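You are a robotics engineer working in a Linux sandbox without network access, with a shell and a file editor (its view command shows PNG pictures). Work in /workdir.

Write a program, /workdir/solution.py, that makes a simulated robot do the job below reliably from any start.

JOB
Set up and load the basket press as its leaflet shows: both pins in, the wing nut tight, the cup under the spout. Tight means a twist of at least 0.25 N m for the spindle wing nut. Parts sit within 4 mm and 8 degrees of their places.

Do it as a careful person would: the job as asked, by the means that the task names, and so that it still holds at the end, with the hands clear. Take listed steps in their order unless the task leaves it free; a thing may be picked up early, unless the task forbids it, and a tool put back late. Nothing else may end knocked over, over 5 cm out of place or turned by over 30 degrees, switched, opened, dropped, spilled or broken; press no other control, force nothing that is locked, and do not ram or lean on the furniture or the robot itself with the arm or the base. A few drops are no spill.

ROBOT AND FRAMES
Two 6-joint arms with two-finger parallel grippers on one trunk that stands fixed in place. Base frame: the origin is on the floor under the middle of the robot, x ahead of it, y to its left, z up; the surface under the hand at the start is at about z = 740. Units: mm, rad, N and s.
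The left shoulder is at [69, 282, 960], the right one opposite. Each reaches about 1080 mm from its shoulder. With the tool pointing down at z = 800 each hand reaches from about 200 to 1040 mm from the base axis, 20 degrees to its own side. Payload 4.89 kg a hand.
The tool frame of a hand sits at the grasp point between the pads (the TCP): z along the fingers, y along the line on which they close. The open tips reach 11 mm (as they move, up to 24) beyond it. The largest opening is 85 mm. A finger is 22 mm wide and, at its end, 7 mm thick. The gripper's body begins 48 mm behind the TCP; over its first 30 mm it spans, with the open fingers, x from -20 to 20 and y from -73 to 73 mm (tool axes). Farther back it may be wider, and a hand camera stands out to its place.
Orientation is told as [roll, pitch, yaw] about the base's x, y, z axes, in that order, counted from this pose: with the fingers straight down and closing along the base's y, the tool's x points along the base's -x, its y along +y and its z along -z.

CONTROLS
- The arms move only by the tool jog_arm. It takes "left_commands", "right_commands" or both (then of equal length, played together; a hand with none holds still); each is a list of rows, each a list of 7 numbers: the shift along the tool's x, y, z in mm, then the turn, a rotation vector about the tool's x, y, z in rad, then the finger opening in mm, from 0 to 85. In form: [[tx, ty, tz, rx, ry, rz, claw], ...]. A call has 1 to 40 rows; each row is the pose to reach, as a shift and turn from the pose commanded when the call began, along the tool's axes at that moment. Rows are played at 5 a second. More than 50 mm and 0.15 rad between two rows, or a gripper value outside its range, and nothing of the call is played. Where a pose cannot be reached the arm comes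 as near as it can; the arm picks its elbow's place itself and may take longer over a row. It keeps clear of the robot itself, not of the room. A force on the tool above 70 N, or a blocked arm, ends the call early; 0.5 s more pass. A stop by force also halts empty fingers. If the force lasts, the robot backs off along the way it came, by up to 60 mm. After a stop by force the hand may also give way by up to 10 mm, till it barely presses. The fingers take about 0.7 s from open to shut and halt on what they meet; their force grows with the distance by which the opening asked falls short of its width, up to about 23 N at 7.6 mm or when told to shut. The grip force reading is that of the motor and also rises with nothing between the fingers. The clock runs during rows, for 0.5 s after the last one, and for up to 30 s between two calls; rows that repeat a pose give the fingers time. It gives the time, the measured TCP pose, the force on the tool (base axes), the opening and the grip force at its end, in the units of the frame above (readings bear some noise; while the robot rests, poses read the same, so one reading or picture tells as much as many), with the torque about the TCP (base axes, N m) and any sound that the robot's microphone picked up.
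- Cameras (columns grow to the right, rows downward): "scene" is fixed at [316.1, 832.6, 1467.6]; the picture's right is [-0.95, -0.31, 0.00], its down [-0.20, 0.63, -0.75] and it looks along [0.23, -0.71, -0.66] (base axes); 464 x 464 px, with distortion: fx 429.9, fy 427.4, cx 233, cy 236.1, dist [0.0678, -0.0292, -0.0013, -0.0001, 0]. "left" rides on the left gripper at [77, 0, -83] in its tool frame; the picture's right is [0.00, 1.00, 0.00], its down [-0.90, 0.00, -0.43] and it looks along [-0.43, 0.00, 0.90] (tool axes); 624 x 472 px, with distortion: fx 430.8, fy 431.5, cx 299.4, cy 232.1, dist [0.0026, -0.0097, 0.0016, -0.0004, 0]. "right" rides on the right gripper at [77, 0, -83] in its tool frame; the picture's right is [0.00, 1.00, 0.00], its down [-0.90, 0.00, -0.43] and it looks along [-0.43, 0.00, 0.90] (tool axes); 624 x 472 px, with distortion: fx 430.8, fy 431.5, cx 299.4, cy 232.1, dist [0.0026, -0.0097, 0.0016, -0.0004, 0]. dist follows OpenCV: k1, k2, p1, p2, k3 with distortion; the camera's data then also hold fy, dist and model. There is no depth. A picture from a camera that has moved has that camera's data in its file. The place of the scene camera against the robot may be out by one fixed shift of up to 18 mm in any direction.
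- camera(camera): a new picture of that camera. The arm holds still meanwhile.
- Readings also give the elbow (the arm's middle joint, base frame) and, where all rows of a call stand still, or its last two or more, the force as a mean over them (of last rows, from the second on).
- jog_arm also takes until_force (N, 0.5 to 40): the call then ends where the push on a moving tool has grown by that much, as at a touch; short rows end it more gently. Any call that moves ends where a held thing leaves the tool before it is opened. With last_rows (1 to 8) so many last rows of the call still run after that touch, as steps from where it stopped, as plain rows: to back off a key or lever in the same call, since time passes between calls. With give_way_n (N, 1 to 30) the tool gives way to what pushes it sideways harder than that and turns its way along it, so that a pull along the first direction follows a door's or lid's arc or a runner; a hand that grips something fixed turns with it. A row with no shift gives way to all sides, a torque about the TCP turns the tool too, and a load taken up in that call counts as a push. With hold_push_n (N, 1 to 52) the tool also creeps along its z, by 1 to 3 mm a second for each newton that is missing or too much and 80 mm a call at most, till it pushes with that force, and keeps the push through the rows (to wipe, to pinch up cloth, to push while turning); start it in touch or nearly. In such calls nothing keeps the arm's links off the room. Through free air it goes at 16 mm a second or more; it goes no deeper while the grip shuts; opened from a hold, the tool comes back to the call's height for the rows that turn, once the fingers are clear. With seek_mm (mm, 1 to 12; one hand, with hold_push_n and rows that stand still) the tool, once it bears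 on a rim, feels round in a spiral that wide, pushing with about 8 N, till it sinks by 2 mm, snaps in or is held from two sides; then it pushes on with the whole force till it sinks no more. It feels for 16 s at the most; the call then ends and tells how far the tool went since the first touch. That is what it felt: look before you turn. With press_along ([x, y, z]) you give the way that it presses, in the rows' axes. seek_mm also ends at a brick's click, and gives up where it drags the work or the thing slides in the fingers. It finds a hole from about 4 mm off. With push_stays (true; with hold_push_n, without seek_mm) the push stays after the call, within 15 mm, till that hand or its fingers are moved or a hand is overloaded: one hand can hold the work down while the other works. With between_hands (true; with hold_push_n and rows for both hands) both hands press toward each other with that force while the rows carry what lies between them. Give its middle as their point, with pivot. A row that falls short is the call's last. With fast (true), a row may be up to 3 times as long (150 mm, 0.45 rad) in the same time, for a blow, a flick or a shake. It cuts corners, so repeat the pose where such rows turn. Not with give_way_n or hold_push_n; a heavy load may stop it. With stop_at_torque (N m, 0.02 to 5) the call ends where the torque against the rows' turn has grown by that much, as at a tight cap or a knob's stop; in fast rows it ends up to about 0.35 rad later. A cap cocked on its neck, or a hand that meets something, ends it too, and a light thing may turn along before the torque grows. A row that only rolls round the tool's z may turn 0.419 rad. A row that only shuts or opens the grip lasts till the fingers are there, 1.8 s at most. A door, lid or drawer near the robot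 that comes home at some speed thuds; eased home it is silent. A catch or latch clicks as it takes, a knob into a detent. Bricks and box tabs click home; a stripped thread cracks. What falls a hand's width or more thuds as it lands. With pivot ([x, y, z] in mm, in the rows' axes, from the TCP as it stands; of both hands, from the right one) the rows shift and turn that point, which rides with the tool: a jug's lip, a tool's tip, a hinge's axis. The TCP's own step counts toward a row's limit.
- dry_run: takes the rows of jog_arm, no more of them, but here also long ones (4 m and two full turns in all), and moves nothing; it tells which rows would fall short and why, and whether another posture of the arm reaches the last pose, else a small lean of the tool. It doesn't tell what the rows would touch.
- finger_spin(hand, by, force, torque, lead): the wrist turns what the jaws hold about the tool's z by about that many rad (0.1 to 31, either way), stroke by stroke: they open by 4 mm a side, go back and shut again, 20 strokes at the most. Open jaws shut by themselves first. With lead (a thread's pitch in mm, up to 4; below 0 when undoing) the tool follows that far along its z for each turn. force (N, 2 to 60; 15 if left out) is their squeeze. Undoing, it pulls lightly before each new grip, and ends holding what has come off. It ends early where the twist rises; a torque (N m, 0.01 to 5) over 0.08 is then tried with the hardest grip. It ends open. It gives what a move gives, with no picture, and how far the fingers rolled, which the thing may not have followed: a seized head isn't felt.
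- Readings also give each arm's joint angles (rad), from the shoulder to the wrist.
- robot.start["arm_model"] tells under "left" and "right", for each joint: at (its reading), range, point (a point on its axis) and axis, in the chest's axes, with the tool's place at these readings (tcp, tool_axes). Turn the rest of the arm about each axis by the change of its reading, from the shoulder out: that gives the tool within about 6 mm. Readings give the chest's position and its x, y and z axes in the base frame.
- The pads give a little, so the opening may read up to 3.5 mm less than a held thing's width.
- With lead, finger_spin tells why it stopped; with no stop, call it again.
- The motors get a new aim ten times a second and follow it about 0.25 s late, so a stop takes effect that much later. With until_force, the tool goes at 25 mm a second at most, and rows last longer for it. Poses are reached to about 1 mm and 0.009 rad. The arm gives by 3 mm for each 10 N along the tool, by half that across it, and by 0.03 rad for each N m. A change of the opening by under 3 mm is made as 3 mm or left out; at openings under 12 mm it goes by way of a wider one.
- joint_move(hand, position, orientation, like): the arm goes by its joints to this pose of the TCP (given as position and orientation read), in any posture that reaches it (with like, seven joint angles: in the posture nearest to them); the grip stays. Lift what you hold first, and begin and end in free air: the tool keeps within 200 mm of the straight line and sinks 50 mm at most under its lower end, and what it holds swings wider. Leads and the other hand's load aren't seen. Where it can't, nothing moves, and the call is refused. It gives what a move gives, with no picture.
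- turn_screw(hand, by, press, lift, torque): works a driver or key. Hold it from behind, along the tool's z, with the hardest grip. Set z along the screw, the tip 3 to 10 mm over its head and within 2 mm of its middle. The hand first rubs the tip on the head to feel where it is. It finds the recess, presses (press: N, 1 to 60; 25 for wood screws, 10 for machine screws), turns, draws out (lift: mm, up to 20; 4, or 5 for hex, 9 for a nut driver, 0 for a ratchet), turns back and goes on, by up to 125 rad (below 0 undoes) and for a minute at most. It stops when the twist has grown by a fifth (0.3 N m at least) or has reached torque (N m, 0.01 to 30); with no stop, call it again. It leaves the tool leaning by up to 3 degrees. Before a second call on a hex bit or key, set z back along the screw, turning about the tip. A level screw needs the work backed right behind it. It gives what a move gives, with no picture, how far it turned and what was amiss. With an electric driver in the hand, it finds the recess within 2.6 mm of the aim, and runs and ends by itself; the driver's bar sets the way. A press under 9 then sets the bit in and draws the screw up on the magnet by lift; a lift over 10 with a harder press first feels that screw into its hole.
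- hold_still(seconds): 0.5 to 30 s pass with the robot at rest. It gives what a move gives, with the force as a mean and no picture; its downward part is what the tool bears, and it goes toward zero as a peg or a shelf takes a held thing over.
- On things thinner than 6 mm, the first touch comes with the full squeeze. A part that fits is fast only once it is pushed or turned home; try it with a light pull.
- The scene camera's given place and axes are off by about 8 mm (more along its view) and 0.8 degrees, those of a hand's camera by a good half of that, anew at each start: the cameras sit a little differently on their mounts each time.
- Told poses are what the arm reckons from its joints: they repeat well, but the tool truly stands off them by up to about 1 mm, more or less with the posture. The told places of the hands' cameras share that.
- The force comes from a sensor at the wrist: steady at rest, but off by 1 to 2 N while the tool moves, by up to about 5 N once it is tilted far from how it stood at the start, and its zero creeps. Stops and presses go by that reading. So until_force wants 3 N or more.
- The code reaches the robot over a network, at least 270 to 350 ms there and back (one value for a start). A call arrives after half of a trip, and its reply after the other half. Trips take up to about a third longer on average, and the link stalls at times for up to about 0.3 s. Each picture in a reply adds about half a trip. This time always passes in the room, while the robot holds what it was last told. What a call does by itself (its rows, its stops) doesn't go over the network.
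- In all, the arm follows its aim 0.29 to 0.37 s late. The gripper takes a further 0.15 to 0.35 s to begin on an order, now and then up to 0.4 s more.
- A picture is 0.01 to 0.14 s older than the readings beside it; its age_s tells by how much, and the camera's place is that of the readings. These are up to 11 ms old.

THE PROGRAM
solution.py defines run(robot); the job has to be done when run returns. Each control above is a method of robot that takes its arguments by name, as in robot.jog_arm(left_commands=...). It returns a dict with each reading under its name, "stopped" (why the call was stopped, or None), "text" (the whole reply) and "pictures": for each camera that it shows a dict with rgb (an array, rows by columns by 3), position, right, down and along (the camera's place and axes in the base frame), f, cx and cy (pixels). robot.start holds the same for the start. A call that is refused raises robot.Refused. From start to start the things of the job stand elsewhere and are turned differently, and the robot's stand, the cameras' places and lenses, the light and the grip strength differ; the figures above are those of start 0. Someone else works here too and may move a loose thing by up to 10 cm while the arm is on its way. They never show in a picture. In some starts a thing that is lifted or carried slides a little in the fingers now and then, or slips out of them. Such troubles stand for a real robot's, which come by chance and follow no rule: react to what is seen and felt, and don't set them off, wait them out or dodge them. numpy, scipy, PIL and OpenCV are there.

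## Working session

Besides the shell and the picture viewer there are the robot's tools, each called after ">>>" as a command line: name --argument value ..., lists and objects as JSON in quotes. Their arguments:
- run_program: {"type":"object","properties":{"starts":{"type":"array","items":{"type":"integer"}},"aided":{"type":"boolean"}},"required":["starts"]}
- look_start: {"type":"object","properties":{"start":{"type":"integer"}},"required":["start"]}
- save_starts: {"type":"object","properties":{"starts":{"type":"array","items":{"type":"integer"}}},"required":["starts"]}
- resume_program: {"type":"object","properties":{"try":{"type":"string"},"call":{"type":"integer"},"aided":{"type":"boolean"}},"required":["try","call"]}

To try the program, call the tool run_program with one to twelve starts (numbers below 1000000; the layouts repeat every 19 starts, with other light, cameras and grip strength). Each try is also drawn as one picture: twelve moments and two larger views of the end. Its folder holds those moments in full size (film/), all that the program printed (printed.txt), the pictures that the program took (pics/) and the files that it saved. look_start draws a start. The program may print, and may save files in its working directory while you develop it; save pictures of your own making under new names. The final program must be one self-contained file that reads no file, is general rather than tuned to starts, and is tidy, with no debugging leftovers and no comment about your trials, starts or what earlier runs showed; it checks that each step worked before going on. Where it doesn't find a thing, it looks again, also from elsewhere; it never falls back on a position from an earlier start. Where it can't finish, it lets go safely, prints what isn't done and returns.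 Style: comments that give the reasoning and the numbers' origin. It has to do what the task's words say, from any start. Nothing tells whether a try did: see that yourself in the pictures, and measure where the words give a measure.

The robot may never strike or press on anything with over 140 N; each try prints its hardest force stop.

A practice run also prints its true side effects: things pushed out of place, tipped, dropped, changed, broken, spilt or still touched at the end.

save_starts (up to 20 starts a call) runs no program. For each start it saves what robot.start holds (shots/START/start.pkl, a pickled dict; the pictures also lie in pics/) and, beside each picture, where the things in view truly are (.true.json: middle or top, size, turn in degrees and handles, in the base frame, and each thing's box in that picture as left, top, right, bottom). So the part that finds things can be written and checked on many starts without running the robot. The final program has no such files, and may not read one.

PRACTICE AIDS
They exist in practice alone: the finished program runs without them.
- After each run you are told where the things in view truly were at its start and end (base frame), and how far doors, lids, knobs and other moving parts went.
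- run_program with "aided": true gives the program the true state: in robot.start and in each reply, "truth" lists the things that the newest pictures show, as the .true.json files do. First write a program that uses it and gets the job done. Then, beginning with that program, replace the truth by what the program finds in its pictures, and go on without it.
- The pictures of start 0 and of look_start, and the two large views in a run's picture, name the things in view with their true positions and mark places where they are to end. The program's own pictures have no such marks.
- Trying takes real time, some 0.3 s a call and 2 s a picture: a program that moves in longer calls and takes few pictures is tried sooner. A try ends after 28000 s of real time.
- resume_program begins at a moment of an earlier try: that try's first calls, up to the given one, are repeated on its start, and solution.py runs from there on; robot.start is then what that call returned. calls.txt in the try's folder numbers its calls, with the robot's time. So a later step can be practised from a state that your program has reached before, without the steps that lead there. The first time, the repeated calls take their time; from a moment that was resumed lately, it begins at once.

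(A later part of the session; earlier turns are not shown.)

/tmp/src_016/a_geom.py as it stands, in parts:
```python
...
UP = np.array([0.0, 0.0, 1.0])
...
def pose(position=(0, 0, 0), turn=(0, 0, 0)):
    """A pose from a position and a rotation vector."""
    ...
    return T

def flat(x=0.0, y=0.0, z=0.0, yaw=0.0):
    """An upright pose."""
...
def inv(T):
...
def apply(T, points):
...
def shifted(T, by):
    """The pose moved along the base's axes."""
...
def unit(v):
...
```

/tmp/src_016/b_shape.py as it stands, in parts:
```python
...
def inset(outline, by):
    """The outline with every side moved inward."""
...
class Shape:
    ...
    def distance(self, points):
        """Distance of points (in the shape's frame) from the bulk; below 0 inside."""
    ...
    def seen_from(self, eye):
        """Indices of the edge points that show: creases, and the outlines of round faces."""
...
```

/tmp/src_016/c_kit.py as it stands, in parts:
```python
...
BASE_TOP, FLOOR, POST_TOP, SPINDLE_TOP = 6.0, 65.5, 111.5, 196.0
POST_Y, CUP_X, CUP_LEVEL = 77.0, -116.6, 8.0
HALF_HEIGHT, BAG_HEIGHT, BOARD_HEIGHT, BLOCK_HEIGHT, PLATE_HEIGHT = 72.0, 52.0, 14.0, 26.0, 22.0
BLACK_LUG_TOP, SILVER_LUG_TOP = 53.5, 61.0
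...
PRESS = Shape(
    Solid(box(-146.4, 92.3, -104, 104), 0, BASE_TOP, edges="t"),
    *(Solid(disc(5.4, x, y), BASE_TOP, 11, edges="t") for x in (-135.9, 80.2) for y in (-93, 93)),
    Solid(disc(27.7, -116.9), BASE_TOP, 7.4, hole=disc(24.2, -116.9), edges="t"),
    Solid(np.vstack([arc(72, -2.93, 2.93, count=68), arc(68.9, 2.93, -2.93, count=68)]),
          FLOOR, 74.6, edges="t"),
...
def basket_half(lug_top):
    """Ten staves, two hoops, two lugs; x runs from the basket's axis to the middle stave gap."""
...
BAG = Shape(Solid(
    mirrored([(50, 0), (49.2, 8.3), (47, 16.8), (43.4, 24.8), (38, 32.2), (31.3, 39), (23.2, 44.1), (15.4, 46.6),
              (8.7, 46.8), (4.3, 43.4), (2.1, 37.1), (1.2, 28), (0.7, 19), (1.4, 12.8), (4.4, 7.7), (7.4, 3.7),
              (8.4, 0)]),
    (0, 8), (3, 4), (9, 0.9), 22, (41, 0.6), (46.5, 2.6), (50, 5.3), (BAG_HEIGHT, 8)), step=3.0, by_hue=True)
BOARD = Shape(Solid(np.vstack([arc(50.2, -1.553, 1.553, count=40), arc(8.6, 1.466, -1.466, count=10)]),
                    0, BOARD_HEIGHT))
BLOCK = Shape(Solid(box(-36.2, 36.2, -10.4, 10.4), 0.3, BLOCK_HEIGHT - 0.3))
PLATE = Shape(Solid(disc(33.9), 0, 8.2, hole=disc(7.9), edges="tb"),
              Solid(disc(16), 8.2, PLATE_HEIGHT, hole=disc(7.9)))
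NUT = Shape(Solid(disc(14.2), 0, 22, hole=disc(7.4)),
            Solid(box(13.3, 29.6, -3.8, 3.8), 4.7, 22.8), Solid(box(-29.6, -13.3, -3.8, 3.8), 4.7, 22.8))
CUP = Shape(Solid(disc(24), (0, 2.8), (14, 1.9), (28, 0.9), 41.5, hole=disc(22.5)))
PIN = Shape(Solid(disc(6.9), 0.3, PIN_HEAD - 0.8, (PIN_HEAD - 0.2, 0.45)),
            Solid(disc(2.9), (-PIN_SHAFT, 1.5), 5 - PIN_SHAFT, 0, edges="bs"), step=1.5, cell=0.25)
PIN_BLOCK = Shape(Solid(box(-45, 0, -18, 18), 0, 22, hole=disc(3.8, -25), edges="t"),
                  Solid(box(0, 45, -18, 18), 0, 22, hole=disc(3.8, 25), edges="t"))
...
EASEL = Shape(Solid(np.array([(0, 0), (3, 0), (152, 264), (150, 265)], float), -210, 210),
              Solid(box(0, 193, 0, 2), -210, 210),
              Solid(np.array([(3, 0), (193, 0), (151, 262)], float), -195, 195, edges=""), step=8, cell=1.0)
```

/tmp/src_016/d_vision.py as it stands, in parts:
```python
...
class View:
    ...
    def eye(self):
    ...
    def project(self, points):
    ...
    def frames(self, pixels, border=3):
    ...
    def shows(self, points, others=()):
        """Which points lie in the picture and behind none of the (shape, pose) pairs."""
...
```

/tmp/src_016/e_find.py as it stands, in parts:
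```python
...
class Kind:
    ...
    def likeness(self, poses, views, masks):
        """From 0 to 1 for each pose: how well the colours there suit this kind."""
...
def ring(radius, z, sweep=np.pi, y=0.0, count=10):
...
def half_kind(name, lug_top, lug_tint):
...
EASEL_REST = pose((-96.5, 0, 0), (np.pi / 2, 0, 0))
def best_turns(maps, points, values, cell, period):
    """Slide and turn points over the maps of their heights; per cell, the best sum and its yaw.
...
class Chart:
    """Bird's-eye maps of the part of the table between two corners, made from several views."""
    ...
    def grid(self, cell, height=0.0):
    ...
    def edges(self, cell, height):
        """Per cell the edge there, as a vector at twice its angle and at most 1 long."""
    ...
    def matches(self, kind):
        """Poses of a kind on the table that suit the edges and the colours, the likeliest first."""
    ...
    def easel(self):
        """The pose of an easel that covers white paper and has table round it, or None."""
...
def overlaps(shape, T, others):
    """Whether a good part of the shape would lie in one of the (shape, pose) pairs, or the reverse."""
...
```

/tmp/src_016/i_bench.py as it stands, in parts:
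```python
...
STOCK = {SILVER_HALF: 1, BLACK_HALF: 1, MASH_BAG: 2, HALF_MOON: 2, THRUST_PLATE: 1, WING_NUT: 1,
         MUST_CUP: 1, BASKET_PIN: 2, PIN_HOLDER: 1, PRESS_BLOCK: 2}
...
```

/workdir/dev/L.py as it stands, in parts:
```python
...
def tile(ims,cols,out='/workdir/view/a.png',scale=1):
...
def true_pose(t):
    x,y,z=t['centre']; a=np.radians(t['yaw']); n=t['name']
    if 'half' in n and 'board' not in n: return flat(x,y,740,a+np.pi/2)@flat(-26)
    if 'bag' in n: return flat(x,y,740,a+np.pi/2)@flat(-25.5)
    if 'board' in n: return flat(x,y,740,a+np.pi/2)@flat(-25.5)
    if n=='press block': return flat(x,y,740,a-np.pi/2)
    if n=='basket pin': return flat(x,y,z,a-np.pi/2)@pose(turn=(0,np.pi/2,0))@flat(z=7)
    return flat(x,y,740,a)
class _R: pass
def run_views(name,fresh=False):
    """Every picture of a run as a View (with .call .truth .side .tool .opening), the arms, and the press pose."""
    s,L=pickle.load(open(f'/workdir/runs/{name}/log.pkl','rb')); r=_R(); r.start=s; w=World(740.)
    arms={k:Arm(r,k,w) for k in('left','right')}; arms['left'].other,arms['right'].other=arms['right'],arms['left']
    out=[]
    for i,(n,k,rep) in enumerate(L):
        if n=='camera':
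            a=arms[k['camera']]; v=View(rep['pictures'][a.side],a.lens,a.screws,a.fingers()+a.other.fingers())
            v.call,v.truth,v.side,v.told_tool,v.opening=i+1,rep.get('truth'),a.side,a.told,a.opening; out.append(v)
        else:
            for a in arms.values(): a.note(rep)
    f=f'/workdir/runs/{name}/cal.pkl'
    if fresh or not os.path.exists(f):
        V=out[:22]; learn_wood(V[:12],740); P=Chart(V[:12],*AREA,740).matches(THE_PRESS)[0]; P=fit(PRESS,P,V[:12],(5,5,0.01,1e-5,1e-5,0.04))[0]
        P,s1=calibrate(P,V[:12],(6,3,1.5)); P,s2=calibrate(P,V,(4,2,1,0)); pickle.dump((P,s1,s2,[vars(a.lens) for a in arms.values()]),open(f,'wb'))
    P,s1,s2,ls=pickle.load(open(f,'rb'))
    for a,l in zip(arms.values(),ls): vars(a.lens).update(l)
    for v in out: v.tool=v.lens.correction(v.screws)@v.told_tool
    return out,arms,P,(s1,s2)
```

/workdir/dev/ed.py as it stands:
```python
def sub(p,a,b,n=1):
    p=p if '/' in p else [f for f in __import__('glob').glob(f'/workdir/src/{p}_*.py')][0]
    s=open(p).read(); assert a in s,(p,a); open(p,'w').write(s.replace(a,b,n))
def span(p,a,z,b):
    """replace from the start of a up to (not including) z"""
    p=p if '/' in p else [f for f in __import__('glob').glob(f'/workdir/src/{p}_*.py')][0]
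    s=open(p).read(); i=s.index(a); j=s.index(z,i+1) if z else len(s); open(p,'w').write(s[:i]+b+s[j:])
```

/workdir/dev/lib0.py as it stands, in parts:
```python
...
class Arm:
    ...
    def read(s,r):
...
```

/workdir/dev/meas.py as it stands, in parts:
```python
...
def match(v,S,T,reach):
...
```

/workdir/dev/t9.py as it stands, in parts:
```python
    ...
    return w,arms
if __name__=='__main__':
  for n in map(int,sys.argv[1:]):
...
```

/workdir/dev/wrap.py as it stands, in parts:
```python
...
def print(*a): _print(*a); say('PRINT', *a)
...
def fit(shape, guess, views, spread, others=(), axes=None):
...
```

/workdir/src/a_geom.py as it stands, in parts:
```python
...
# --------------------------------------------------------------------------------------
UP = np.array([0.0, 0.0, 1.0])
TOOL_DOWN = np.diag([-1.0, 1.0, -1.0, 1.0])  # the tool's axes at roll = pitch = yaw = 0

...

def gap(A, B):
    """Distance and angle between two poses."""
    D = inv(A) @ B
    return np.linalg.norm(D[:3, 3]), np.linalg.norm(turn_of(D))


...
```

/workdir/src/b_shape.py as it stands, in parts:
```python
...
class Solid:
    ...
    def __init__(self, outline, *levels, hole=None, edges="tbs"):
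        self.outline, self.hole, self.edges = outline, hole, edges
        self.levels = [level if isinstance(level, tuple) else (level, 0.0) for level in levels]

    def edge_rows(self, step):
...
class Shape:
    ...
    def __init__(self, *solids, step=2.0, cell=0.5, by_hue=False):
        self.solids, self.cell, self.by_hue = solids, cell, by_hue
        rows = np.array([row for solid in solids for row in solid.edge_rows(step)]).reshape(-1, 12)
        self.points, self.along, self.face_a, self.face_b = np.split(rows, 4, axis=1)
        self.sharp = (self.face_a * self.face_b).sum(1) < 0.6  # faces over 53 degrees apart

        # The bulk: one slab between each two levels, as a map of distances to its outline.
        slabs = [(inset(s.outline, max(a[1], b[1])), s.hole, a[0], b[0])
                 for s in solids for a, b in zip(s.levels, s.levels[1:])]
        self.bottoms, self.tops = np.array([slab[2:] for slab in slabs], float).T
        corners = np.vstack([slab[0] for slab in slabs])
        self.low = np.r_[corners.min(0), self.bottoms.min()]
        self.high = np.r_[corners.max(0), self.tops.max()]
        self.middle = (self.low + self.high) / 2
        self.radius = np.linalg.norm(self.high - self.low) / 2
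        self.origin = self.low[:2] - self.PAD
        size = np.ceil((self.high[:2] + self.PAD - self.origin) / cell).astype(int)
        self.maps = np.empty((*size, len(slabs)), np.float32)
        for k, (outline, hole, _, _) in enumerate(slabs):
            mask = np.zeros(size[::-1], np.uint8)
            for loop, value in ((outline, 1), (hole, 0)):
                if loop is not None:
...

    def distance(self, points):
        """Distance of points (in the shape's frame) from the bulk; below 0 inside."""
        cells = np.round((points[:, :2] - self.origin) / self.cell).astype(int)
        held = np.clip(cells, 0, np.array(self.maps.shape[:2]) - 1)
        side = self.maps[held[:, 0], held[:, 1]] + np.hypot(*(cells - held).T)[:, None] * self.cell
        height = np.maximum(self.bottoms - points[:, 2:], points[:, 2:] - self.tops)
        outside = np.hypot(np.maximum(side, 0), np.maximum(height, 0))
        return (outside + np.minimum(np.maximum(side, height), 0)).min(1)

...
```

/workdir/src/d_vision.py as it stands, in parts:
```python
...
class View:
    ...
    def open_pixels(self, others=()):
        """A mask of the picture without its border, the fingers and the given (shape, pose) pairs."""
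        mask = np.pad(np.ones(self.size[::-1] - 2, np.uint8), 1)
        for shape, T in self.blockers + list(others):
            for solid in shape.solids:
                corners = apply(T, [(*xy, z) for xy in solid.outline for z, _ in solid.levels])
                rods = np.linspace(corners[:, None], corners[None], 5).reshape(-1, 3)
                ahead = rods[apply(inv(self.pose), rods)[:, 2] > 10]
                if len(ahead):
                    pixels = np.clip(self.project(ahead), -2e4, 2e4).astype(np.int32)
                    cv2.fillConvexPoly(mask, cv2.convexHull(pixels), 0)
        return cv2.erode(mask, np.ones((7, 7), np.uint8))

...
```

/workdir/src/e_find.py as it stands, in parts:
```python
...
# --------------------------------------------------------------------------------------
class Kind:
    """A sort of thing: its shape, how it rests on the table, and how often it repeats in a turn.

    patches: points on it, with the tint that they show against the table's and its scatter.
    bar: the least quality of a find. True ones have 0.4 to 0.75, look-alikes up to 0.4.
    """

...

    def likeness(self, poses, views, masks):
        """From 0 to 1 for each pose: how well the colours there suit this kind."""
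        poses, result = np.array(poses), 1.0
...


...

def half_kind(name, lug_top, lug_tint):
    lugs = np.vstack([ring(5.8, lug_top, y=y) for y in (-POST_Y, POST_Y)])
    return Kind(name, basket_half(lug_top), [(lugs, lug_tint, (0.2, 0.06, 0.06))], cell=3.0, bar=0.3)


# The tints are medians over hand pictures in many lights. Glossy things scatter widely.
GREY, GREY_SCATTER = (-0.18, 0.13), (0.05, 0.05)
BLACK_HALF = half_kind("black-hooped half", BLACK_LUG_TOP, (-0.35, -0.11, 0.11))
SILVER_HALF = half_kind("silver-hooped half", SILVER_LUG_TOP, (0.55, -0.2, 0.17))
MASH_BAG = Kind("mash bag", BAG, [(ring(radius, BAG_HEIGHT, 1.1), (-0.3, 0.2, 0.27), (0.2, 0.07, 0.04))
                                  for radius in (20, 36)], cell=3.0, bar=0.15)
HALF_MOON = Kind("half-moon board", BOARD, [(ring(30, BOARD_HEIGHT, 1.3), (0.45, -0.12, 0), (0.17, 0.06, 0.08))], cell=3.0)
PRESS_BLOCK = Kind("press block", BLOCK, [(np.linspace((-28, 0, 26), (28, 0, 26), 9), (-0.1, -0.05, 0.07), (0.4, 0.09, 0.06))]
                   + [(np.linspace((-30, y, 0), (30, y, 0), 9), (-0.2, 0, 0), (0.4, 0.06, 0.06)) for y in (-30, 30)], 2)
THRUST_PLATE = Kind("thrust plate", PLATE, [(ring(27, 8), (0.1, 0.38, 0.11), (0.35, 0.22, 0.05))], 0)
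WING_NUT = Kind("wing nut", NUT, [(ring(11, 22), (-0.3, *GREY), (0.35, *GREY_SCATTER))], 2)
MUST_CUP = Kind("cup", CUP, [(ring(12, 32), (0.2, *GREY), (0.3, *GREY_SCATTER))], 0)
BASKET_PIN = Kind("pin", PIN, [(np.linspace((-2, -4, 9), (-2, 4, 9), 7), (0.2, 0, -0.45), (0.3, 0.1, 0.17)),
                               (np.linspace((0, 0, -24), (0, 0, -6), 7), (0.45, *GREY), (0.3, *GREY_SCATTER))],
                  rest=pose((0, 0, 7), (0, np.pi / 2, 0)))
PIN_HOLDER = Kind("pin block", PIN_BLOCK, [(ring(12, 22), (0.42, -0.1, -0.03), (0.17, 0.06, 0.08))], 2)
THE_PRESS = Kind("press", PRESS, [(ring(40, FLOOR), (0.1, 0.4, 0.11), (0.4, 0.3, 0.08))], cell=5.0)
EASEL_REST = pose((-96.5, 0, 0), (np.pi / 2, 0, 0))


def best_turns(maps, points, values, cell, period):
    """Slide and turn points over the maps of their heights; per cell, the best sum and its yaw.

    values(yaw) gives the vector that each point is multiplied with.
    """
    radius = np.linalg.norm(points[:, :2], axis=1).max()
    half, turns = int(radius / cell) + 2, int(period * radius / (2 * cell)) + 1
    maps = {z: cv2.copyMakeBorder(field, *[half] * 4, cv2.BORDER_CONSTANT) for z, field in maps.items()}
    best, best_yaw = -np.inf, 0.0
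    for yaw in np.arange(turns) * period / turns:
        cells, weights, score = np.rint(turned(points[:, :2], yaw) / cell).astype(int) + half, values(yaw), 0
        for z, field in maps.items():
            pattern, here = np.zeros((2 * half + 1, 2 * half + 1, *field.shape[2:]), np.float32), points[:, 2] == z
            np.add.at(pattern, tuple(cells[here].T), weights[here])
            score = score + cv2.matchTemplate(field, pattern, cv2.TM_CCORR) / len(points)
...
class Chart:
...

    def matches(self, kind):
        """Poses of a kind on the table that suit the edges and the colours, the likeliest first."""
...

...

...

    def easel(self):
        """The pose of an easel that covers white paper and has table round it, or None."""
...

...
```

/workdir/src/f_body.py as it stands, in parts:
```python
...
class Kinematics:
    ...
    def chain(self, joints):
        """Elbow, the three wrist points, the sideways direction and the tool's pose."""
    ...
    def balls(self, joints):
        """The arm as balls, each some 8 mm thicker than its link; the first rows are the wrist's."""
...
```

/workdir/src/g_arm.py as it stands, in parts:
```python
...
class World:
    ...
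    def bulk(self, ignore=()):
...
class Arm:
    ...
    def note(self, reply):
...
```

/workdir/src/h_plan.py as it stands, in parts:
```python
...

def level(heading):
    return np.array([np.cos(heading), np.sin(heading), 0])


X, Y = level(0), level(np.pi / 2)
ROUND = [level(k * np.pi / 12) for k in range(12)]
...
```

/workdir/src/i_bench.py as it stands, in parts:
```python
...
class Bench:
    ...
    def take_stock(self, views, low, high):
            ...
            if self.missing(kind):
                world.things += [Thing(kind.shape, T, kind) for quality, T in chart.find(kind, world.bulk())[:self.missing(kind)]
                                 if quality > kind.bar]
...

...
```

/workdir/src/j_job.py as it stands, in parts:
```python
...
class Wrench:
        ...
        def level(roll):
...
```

```bash
cd /workdir && cat > /tmp/e.py <<'E'
exec(open('/workdir/dev/L.py').read())
for d,R,near in (('015_start21',range(132,142),(520,-60)),):
    s,L=pickle.load(open(f'/workdir/runs/{d}/log.pkl','rb')); r=_R(); r.start=s; w=World(740.); A=[Arm(r,k,w) for k in ('left','right')]
    for i in R:
        n,k,rep=L[i]
        T=[t for t in rep.get('truth') or [] if 'leaflet' in t['name'] and np.hypot(*(np.array(t['centre'][:2])-near))<100]
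        if n!='jog_arm' or not T: print(i+1,n,[(t['centre'],t['yaw']) for t in T]); continue
        t=T[0]; P=flat(*t['centre'][:2],740,np.radians(t['yaw']+90))@EASEL_REST
        a=A[0] if 'left_commands' in k else A[1]; a.joints=np.array(rep[a.side+'_joint angles'])[[0,1,3,4,5,6]]
        e,f,sec,th,inw,T=a.kinematics.chain(a.joints)
        pts=np.linspace(e,f,80); dd=EASEL.distance(apply(inv(P),pts)); wr,l=a.kinematics.balls(a.joints)
        print(i+1,t['centre'],t['yaw'],t['tilt'],t['size'],'fore',dd.min().round(1),dd.argmin(),'model',[(EASEL.distance(apply(inv(P),b[:,:3]))-b[:,3]).min().round(1) for b in (wr,l)],(EASEL.distance(apply(inv(P),l[:,:3]))-l[:,3]).argmin())
E
python /tmp/e.py
```

```text
133 [526.0, -69.0, 873.0] 87.0 0 [420.0, 193.0, 265.0] fore 101.6 36 model [np.float64(98.0), np.float64(53.6)] 6
134 camera [([526.0, -69.0, 873.0], 87.0)]
135 [526.0, -69.0, 873.0] 87.0 0 [420.0, 193.0, 265.0] fore 105.0 38 model [np.float64(93.5), np.float64(56.2)] 6
136 [526.0, -69.0, 873.0] 87.0 0 [420.0, 193.0, 265.0] fore 59.7 41 model [np.float64(11.5), np.float64(9.4)] 6
137 camera [([526.0, -69.0, 873.0], 87.0)]
138 [526.0, -69.0, 873.0] 87.0 0 [420.0, 193.0, 265.0] fore 63.3 39 model [np.float64(18.2), np.float64(13.4)] 6
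139 [526.0, -69.0, 873.0] 87.0 0 [420.0, 193.0, 265.0] fore 58.1 40 model [np.float64(10.2), np.float64(8.6)] 6
140 [504.0, -63.0, 873.0] 90.0 0 [420.0, 193.0, 265.0] fore 43.8 33 model [np.float64(1.1), np.float64(-6.2)] 5
141 [504.0, -63.0, 873.0] 90.0 0 [420.0, 193.0, 265.0] fore 43.8 33 model [np.float64(1.1), np.float64(-6.2)] 5
142 [504.0, -63.0, 873.0] 90.0 0 [420.0, 193.0, 265.0] fore 92.0 31 model [np.float64(78.5), np.float64(42.6)] 5
```

```bash
cd /workdir && grep -h DROP runs/017_start*/trace.txt | cut -c1-150; cat > /tmp/f.py <<'E'
exec(open('/workdir/dev/L.py').read())
ims=[]
for n in (57,61,64):
    V,arms,P,_=run_views(f'017_start{n}')
    for key in ('black-hooped','silver-hooped'):
        best=None
        for v in V[25:]:
            for t in v.truth or []:
                if key in t['name'] and t['tilt']>20:
                    px=v.project(np.array(t['centre'])); d=np.linalg.norm(v.eye-t['centre'])
                    if v.frames(px,70) and (best is None or d<best[0]): best=(d,v,px,t)
        if best:
            d,v,px,t=best; print(n,v.call,t['name'],t['centre'],t['yaw'],t['tilt'],t['size'],round(d))
            r=int(110*430/d); im=cv2.getRectSubPix(np.clip(v.image,0,255).astype(np.uint8),(2*r,2*r),tuple(px.astype(float)))[...,::-1]
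            ims.append(cv2.resize(im,(400,400),interpolation=cv2.INTER_CUBIC))
tile(ims,3)
E
python /tmp/f.py
```

```text
[109 340s] DROP 2 pin [324.8 174.8 747.09] ([302.0, 216.0, 747.0], 104.0, 90)
[127 387s] DROP 4 mash bag [492.49 59.22 740.09] ([481.0, -38.0, 773.0], 71.0, 107)
[144 430s] DROP 5 mash bag [502.51 147.84 740.09] ([537.0, 208.0, 765.0], 22.0, 90)
[162 483s] DROP 6 half-moon board [ 355.53 -300. 740.09] ([218.0, -405.0, 747.0], 29.0, 0)
[194 561s] DROP 10 thrust plate [ 370. -300. 740.09] ([179.0, -125.0, 752.0], -10.0, 31)
[213 619s] DROP 11 wing nut [ 330. -260. 740.09] ([401.0, -467.0, 753.0], -110.0, 90)
[231 663s] DROP 12 cup [370. 340. 740.09] ([507.0, 462.0, 761.0], -171.0, 0)
[130 390s] DROP 2 pin [531.19 56.75 740.18] ([535.0, -111.0, 747.0], -167.0, 90)
[148 435s] DROP 4 mash bag [551.98 224.65 740.18] ([567.0, 195.0, 774.0], -80.0, 0)
[169 496s] DROP 6 half-moon board [ 330. -274.47 740.18] ([497.0, -420.0, 768.0], 164.0, 90)
[189 555s] DROP 8 press block [ 370. -340. 740.18] ([395.0, -246.0, 751.0], -63.0, 90)
[208 612s] DROP 9 press block [ 330. -340. 740.18] ([395.0, -246.0, 751.0], -63.0, 90)
[236 701s] DROP 11 wing nut [330. 20. 740.18] ([269.0, -115.0, 752.0], -121.0, 0)
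[253 747s] DROP 12 cup [650. 420. 740.18] ([604.0, 350.0, 763.0], -40.0, 87)
[108 327s] DROP 2 pin [335.2 94.8 747.17] ([241.0, 261.0, 747.0], 99.0, 90)
[126 367s] DROP 4 mash bag [387.92 482.08 740.17] ([397.0, 488.0, 766.0], -62.0, 0)
[143 416s] DROP 5 mash bag [344.65 260. 740.17] ([401.0, 299.0, 764.0], -59.0, 90)
[160 460s] DROP 6 half-moon board [558.28 68.17 740.17] ([468.0, 167.0, 747.0], -140.0, 0)
[178 507s] DROP 8 press block [890. 420. 740.17] ([875.0, 399.0, 753.0], 48.0, 180)
[195 548s] DROP 9 press block [573.19 128.85 740.17] ([687.0, 170.0, 753.0], 120.0, 0)
[213 595s] DROP 10 thrust plate [561.27 83.08 740.17] ([213.0, 257.0, 751.0], 10.0, 180)
[232 656s] DROP 11 wing nut [656.17 58.05 740.17] ([747.0, -55.0, 753.0], 19.0, 90)
[249 698s] DROP 12 cup [330. 140. 740.17] ([363.0, 151.0, 761.0], 82.0, 0)
[106 320s] DROP 2 pin [ 284.8 -105.2 747.04] ([500.0, -208.0, 747.0], -132.0, 90)
[125 373s] DROP 4 mash bag [635.04 169.84 740.04] ([510.0, 253.0, 773.0], 75.0, 89)
[150 440s] DROP 6 half-moon board [311.95 441.95 740.04] ([406.0, 312.0, 747.0], 119.0, 180)
[170 503s] DROP 8 press block [527.62 10.37 740.04] ([502.0, -277.0, 751.0], 85.0, 90)
[190 551s] DROP 10 thrust plate [810. 380. 740.04] ([766.0, 511.0, 751.0], 139.0, 0)
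[208 598s] DROP 11 wing nut [527.78 -7.91 740.04] ([534.0, 143.0, 761.0], -98.0, 90)
[228 667s] DROP 12 cup [ 330. -300. 740.04] ([424.0, -395.0, 761.0], 82.0, 180)Traceback (most recent call last):
  File "/tmp/f.py", line 4, in <module>
    V,arms,P,_=run_views(f'017_start{n}')
               ~~~~~~~~~^^^^^^^^^^^^^^^^^
  File "<string>", line 53, in run_views
  File "/workdir/src/g_arm.py", line 100, in note
    self.told = pose(reading("position"), Rotation.from_euler("xyz", reading("orientation")).as_rotvec()) @ TOOL_DOWN
                     ~~~~~~~^^^^^^^^^^^^
  File "/workdir/src/g_arm.py", line 98, in reading
    return np.array(reply[f"{self.side}_{name}"], float)
                    ~~~~~^^^^^^^^^^^^^^^^^^^^^^^
KeyError: 'left_position'
```

View /workdir/view/a.png

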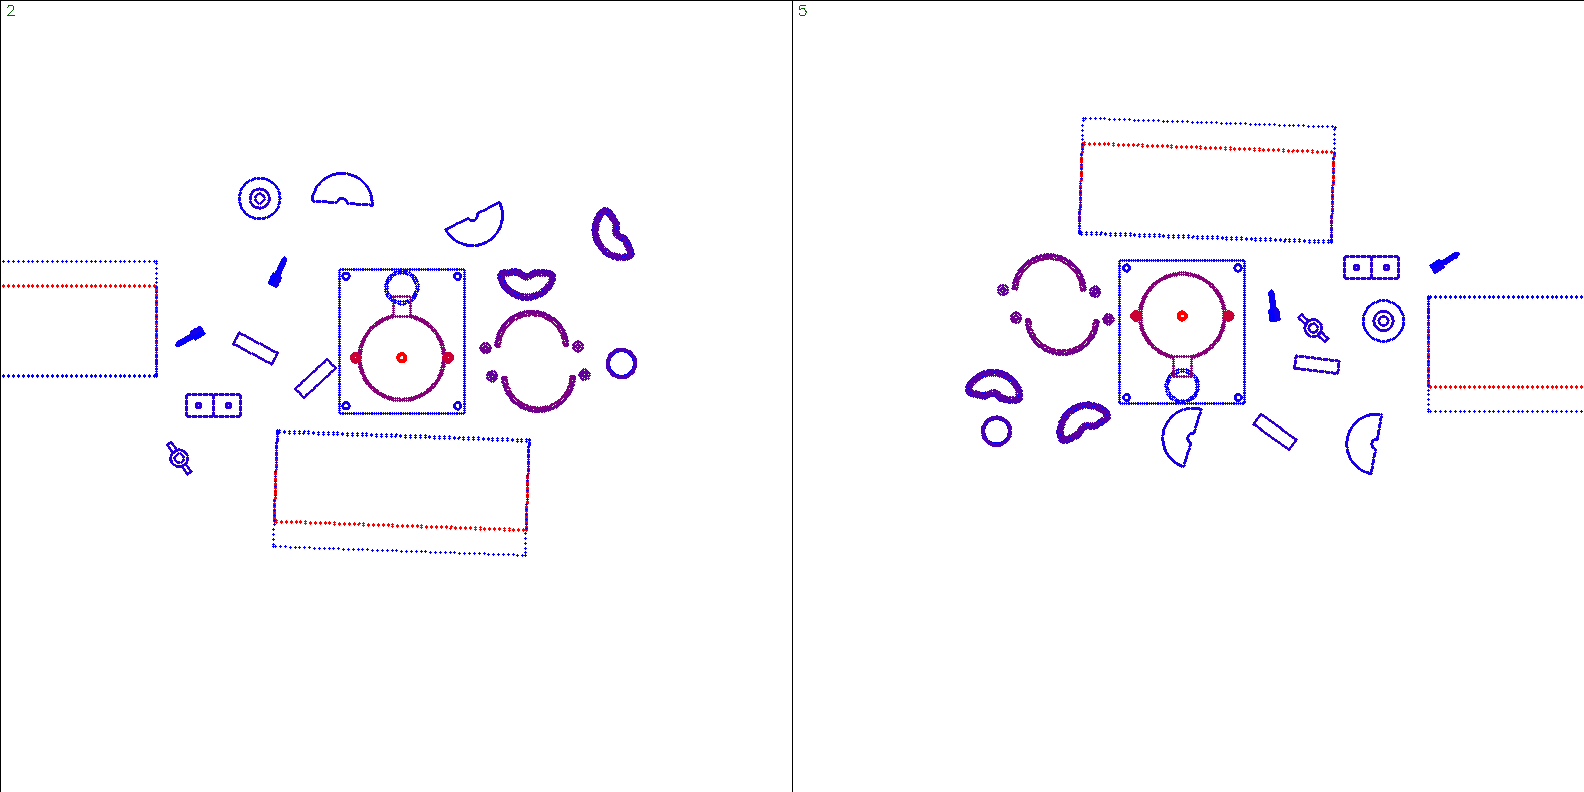

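```bash
cd /workdir && sed -i "s/^        else:\n            for a in arms.values(): a.note(rep)//" dev/L.py && python - <<'E'
s=open('/workdir/dev/L.py').read()
s=s.replace("        else:\n            for a in arms.values(): a.note(rep)","        elif rep:\n            for a in arms.values(): a.note(rep)")
open('/workdir/dev/L.py','w').write(s)
E
python /tmp/f.py
```

```text
57 222 silver-hooped basket half [538.0, 332.0, 774.0] 33.0 90 [170.0, 68.0, 72.0] 270
61 176 black-hooped basket half [738.0, 436.0, 774.0] -42.0 90 [170.0, 68.0, 72.0] 355
61 195 silver-hooped basket half [540.0, 289.0, 774.0] 5.0 90 [170.0, 68.0, 72.0] 389
64 186 black-hooped basket half [740.0, 418.0, 774.0] -48.0 90 [170.0, 68.0, 72.0] 358
64 217 silver-hooped basket half [528.0, 291.0, 778.0] 76.0 90 [170.0, 68.0, 72.0] 201
```

View /workdir/view/a.png

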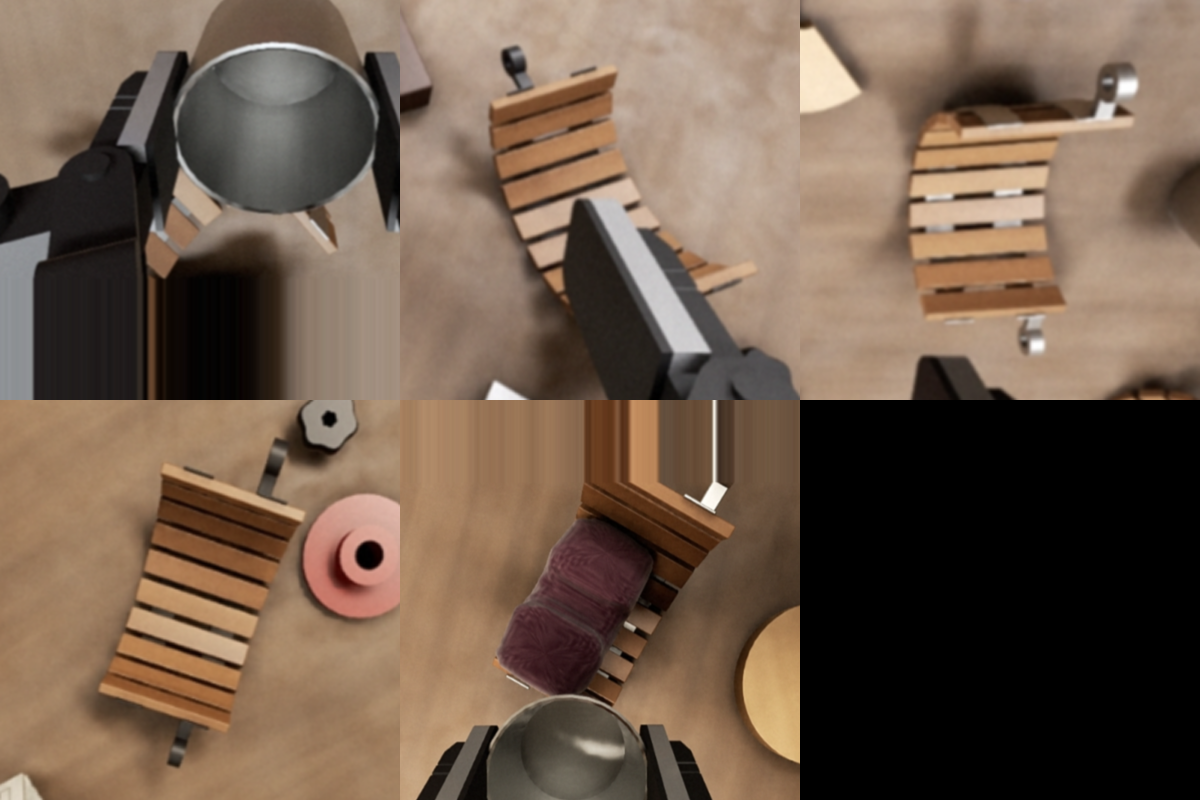

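```bash
cd /workdir && cp -r src /tmp/src_017 && cat > /tmp/ed1.py <<'E'
exec(open('/workdir/dev/ed.py').read())
# geometry helpers
sub('a','UP = np.array([0.0, 0.0, 1.0])\n','X, Y, UP = np.eye(3)\n')
sub('a','def gap(A, B):','''def level(heading):
    return np.array([np.cos(heading), np.sin(heading), 0])


def gap(A, B):''')
span('h','def level(heading):','ROUND =','')
# corners
sub('b','''        self.levels = [level if isinstance(level, tuple) else (level, 0.0) for level in levels]
''','''        self.levels = [z if isinstance(z, tuple) else (z, 0.0) for z in levels]
        self.corners = np.array([(*xy, z) for z, by in self.levels for xy in inset(outline, by)])
''')
sub('b','''        self.sharp =''','''        self.corners = np.vstack([solid.corners for solid in solids])
        self.sharp =''')
span('b','        corners = np.vstack([slab[0]','        self.middle','''        self.low, self.high = self.corners.min(0), self.corners.max(0)
''')
sub('b','''    def distance(self, points):''','''    def grounded(self, T):
        """The pose moved up or down till the shape stands on z = 0."""
        return shifted(T, -apply(T, self.corners)[:, 2].min() * UP)

    def distance(self, points):''')
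sub('d','corners = apply(T, [(*xy, z) for xy in solid.outline for z, _ in solid.levels])','corners = apply(T, solid.corners[::len(solid.corners) // 150 + 1])')
span('e','class Kind:','    def likeness','''class Rest:
    """A shape as it lies on the table with one of its directions down, and its edges from above."""

    def __init__(self, shape, down, period, cell):
        self.period = period if abs(down[2]) == 1 else 2 * np.pi
        self.pose = shape.grounded(pose(turn=unit(np.cross(UP, down) + 1e-9 * X) * np.arccos(-down[2])))
        seen = shape.seen_from(apply(inv(self.pose), 3000 * UP))
        points, along = apply(self.pose, shape.points[seen]), shape.along[seen] @ self.pose[:3, :3].T
        points[:, 2] = np.round(points[:, 2] / (3 * cell)) * 3 * cell
        share = (points[:, 2] == points[:, 2:]).mean(1)
        keep = (np.abs(along[:, 2]) < 0.5) & (share > 0.1)  # level edges, at the main heights
        self.points, self.headings = points[keep], np.arctan2(along[keep, 1], along[keep, 0])


class Kind:
    """A sort of thing: its shape, its colours, and how often it repeats in a turn (0: it is round).

    patches: points on it, with the tint that they show against the table's and its scatter.
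    falls: the other directions of its frame that may point down after a fall.
    bar: the least quality of a find. True ones have 0.4 to 0.75, look-alikes up to 0.4.
    """

    def __init__(self, name, shape, patches, repeats=1, down=-UP, falls=(), cell=2.0, bar=0.39):
        self.name, self.shape, self.patches = name, shape, patches
        self.repeats, self.cell, self.bar = repeats, cell, bar
        self.rests = [Rest(shape, unit(way), repeats and 2 * np.pi / repeats, cell) for way in (down, *falls)]
        self.rest = self.rests[0].pose

''')
span('e','def half_kind(','EASEL_REST =','''def half_kind(name, lug_top, lug_tint):
    lugs = np.vstack([ring(5.8, lug_top, y=y) for y in (-POST_Y, POST_Y)])
    # With its hollow side down, a half leans on its lugs.
    return Kind(name, basket_half(lug_top), [(lugs, lug_tint, (0.2, 0.06, 0.06))],
                falls=(UP, X, (-1, 0, -0.2)), cell=3.0, bar=0.3)


# The tints are medians over hand pictures in many lights. Glossy things scatter widely.
GREY, GREY_SCATTER = (-0.18, 0.13), (0.05, 0.05)
BLACK_HALF = half_kind("black-hooped half", BLACK_LUG_TOP, (-0.35, -0.11, 0.11))
SILVER_HALF = half_kind("silver-hooped half", SILVER_LUG_TOP, (0.55, -0.2, 0.17))
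HALVES = (BLACK_HALF, SILVER_HALF)
MASH_BAG = Kind(
    "mash bag", BAG,
    [(ring(radius, BAG_HEIGHT, 1.1), (-0.3, 0.2, 0.27), (0.2, 0.07, 0.04)) for radius in (20, 36)],
    falls=(X, -X), cell=3.0, bar=0.15)
HALF_MOON = Kind(
    "half-moon board", BOARD, [(ring(30, BOARD_HEIGHT, 1.3), (0.45, -0.12, 0), (0.17, 0.06, 0.08))],
    falls=(X, -X), cell=3.0)
PRESS_BLOCK = Kind(
    "press block", BLOCK,
    [(np.linspace((-28, 0, 26), (28, 0, 26), 9), (-0.1, -0.05, 0.07), (0.4, 0.09, 0.06))]
    + [(np.linspace((-30, y, 0), (30, y, 0), 9), (-0.2, 0, 0), (0.4, 0.06, 0.06)) for y in (-30, 30)],
    repeats=2, falls=(Y, X))
THRUST_PLATE = Kind(
    "thrust plate", PLATE, [(ring(27, 8), (0.1, 0.38, 0.11), (0.35, 0.22, 0.05))], repeats=0, falls=(UP,))
WING_NUT = Kind(
    "wing nut", NUT, [(ring(11, 22), (-0.3, *GREY), (0.35, *GREY_SCATTER))],
    repeats=2, falls=(UP, Y, (0.33, 1, 0), (-0.33, 1, 0)))  # on its side it rocks from wing to wing
MUST_CUP = Kind(
    "cup", CUP, [(ring(12, 32), (0.2, *GREY), (0.3, *GREY_SCATTER))], repeats=0, falls=(UP, (1, 0, -0.068)))
BASKET_PIN = Kind(
    "pin", PIN,
    [(np.linspace((-2, -4, 9), (-2, 4, 9), 7), (0.2, 0, -0.45), (0.3, 0.1, 0.17)),
     (np.linspace((0, 0, -24), (0, 0, -6), 7), (0.45, *GREY), (0.3, *GREY_SCATTER))],
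    down=X, falls=(UP,))
PIN_HOLDER = Kind("pin block", PIN_BLOCK, [(ring(12, 22), (0.42, -0.1, -0.03), (0.17, 0.06, 0.08))], repeats=2)
THE_PRESS = Kind("press", PRESS, [(ring(40, FLOOR), (0.1, 0.4, 0.11), (0.4, 0.3, 0.08))], cell=5.0)
''')
span('e','    def matches(self, kind):','    def easel(self):','''    def matches(self, kind, rest):
        """Poses of a kind on the table that suit the edges and the colours, the likeliest first."""
        def doubled(yaw):
            return np.c_[np.cos(2 * (rest.headings + yaw)), np.sin(2 * (rest.headings + yaw))]

        maps = {z: self.edges(kind.cell, z) for z in set(rest.points[:, 2])}
        best, yaws = best_turns(maps, rest.points, doubled, kind.cell, rest.period)
        peaks = np.nonzero((best == ndimage.maximum_filter(best, 3)) & (best > 0.08))
        poses = [flat(*place, yaw) @ rest.pose for place, yaw in zip(self.grid(kind.cell)[peaks], yaws[peaks])]
        if not poses:
            return []
        scores = best[peaks] * kind.likeness(poses, self.views, self.masks)
        return [poses[k] for k in np.argsort(-scores)[:300] if scores[k] > 0.15 * scores.max()]

    def find(self, kind, others, rests, tries=10):
        """(quality, pose) of what looks like a kind and overlaps none of the others, the best first."""
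        found, spread = [], (1.5 * kind.cell, 1.5 * kind.cell, 0.01, 1e-5, 1e-5, 0.12)
        for rest in rests:
            tried = []
            for guess in self.matches(kind, rest):
                repeated = any(d < 10 and a < 0.3 for d, a in (gap(guess, T) for T in tried))
                if len(tried) < tries and not repeated and not overlaps(kind.shape, guess, others):
                    tried.append(guess)
                    T, support = fit(kind.shape, guess, self.views, spread, others)
                    found.append((support * kind.likeness([T], self.views, self.masks)[0] ** 0.5, T))
        kept = []
        for quality, T in sorted(found, key=lambda pair: -pair[0]):
            if not overlaps(kind.shape, T, others + [(kind.shape, U) for _, U in kept]):
                kept.append((quality, T))
        return kept

''')
sub('i','matches(THE_PRESS)','matches(THE_PRESS, THE_PRESS.rests[0])')
sub('i','chart.find(kind, world.bulk())','chart.find(kind, world.bulk(), kind.rests[:1])')
sub('/workdir/dev/L.py','matches(THE_PRESS)','matches(THE_PRESS,THE_PRESS.rests[0])')
E
python /tmp/ed1.py && cat > dev/t12.py <<'E'
# finder over all rests on the drop data
exec(open('/workdir/dev/L.py').read())
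import re
KEY={BLACK_HALF:'black-hooped',SILVER_HALF:'silver-hooped',MASH_BAG:'bag',HALF_MOON:'board',PRESS_BLOCK:'press block',THRUST_PLATE:'plate',WING_NUT:'wing nut',MUST_CUP:'cup',BASKET_PIN:'basket pin'}
def cases():
  for n in (57,60,61,64):
    V,arms,P,_=run_views(f'017_start{n}'); kinds=list(STOCK)
    for l in open(f'/workdir/runs/017_start{n}/trace.txt'):
        m=re.match(r'\[(\d+) .*DROP (\d+) (.*?) \[(.*?)\] (\(.*\))',l)
        if not m: continue
        call,k=int(m[1]),int(m[2]); kind=[q for q in kinds if q.name==m[3]][0]; c,yaw,tilt=eval(m[5]); c=np.array(c)
        S=pickle.load(open(f'/workdir/runs/017_start{n}/drop{k}.pkl','rb'))
        others=[(PRESS if q=='P' else EASEL if q=='E' else kinds[q].shape,T) for q,T,mg,p in S['things']]
        views=[v for v in V if S['calls']<v.call<=call]
        yield n,k,kind,c,yaw,tilt,views,others,S['table'],np.array(list(map(float,m[4].split())))
if __name__=='__main__':
  ims=[]
  for n,k,kind,c,yaw,tilt,views,others,table,p in cases():
    t0=time.time(); vis=[v for v in views if v.shows(c[None],others)[0]]
    ch=Chart(views,p-300,p+300,table,[o for o in others if o[0] is EASEL]); line=''
    for rest in kind.rests:
        r=ch.find(kind,others,[rest],5); d=[np.linalg.norm(apply(T,kind.shape.middle)-c) for q,T in r]
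        good=[(q,x) for (q,T),x in zip(r,d) if x<25]; bad=[q for (q,T),x in zip(r,d) if x>=25]
        line+=f" | {good[0][0]:.2f}@{good[0][1]:.0f}" if good else " | -"; line+=f" x{bad[0]:.2f}" if bad else ''
    print(n,kind.name,c,tilt,len(vis),line,round(time.time()-t0),flush=True)
E
python dev/t12.py
```

```text
57 pin [302. 216. 747.] 90 3  | 0.54@1 x0.12 | - x0.21 2
57 mash bag [481. -38. 773.] 107 3  | 0.10@14 x0.01 | 0.09@10 x0.17 | 0.09@13 2
57 mash bag [537. 208. 765.] 90 3  | 0.16@2 | - x0.09 | 0.12@2 2
57 half-moon board [ 218. -405.  747.] 0 3  | 0.69@2 | 0.14@18 x0.09 | 0.14@20 x0.10 2
57 thrust plate [ 179. -125.  752.] 31 1  | - x0.16 | 0.08@18 x0.20 1
57 wing nut [ 401. -467.  753.] 90 2  | 0.27@5 x0.26 | 0.22@16 x0.34 | 0.33@2 x0.34 | 0.35@3 x0.33 | 0.48@2 x0.31 9
57 cup [507. 462. 761.] 0 2  | 0.60@1 x0.19 | 0.25@2 x0.29 | 0.33@2 x0.34 2
60 pin [ 535. -111.  747.] 90 0  | - x0.38 | - x0.11 2
60 mash bag [567. 195. 774.] 0 3  | 0.28@8 | 0.10@20 | 0.08@9 x0.00 3
60 half-moon board [ 497. -420.  768.] 90 0  | - x0.12 | - x0.29 | - x0.19 2
60 press block [ 395. -246.  751.] 90 3  | 0.39@2 x0.29 | 0.45@1 x0.24 | - x0.21 3
60 press block [ 395. -246.  751.] 90 0  | - x0.38 | - x0.55 | - x0.12 3
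60 wing nut [ 269. -115.  752.] 0 3  | 0.59@1 x0.29 | - x0.32 | - x0.26 | - x0.28 | - x0.26 9
60 cup [604. 350. 763.] 87 3  | 0.20@7 x0.29 | 0.22@6 x0.24 | 0.45@1 x0.35 2
61 pin [241. 261. 747.] 90 2  | 0.47@0 x0.28 | - x0.22 2
61 mash bag [397. 488. 766.] 0 3  | 0.32@1 | 0.04@21 x0.10 | 0.03@24 x0.10 2
61 mash bag [401. 299. 764.] 90 3  | 0.13@4 x0.02 | 0.12@2 x0.07 | 0.08@6 2
61 half-moon board [468. 167. 747.] 0 3  | 0.74@1 | - x0.09 | 0.15@18 x0.12 2
61 press block [875. 399. 753.] 180 3  | 0.69@1 x0.44 | - x0.43 | - x0.32 3
61 press block [687. 170. 753.] 0 3  | 0.68@1 x0.27 | 0.36@3 x0.31 | - x0.19 3
61 thrust plate [213. 257. 751.] 180 1  | - x0.17 | - x0.21 1
61 wing nut [747. -55. 753.] 90 2  | 0.23@4 x0.22 | - x0.24 | - x0.27 | - x0.28 | 0.30@4 x0.26 10
61 cup [363. 151. 761.] 0 3  | 0.59@1 x0.32 | 0.30@1 x0.39 | - x0.41 3
64 pin [ 500. -208.  747.] 90 2  | 0.51@1 x0.17 | - x0.25 2
64 mash bag [510. 253. 773.] 89 2  | 0.25@7 x0.14 | 0.30@12 | 0.27@11 2
64 half-moon board [406. 312. 747.] 180 3  | 0.78@1 | - x0.18 | - x0.23 2
64 press block [ 502. -277.  751.] 90 1  | 0.47@3 x0.16 | - x0.36 | - x0.11 3
64 thrust plate [766. 511. 751.] 0 3  | 0.66@1 | 0.21@16 x0.15 1
64 wing nut [534. 143. 761.] 90 3  | 0.19@22 x0.38 | 0.21@21 x0.41 | 0.37@7 x0.25 | 0.25@20 x0.27 | 0.42@8 x0.30 11
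64 cup [ 424. -395.  761.] 180 3  | 0.24@4 x0.56 | 0.29@1 x0.45 | - x0.36 2
```

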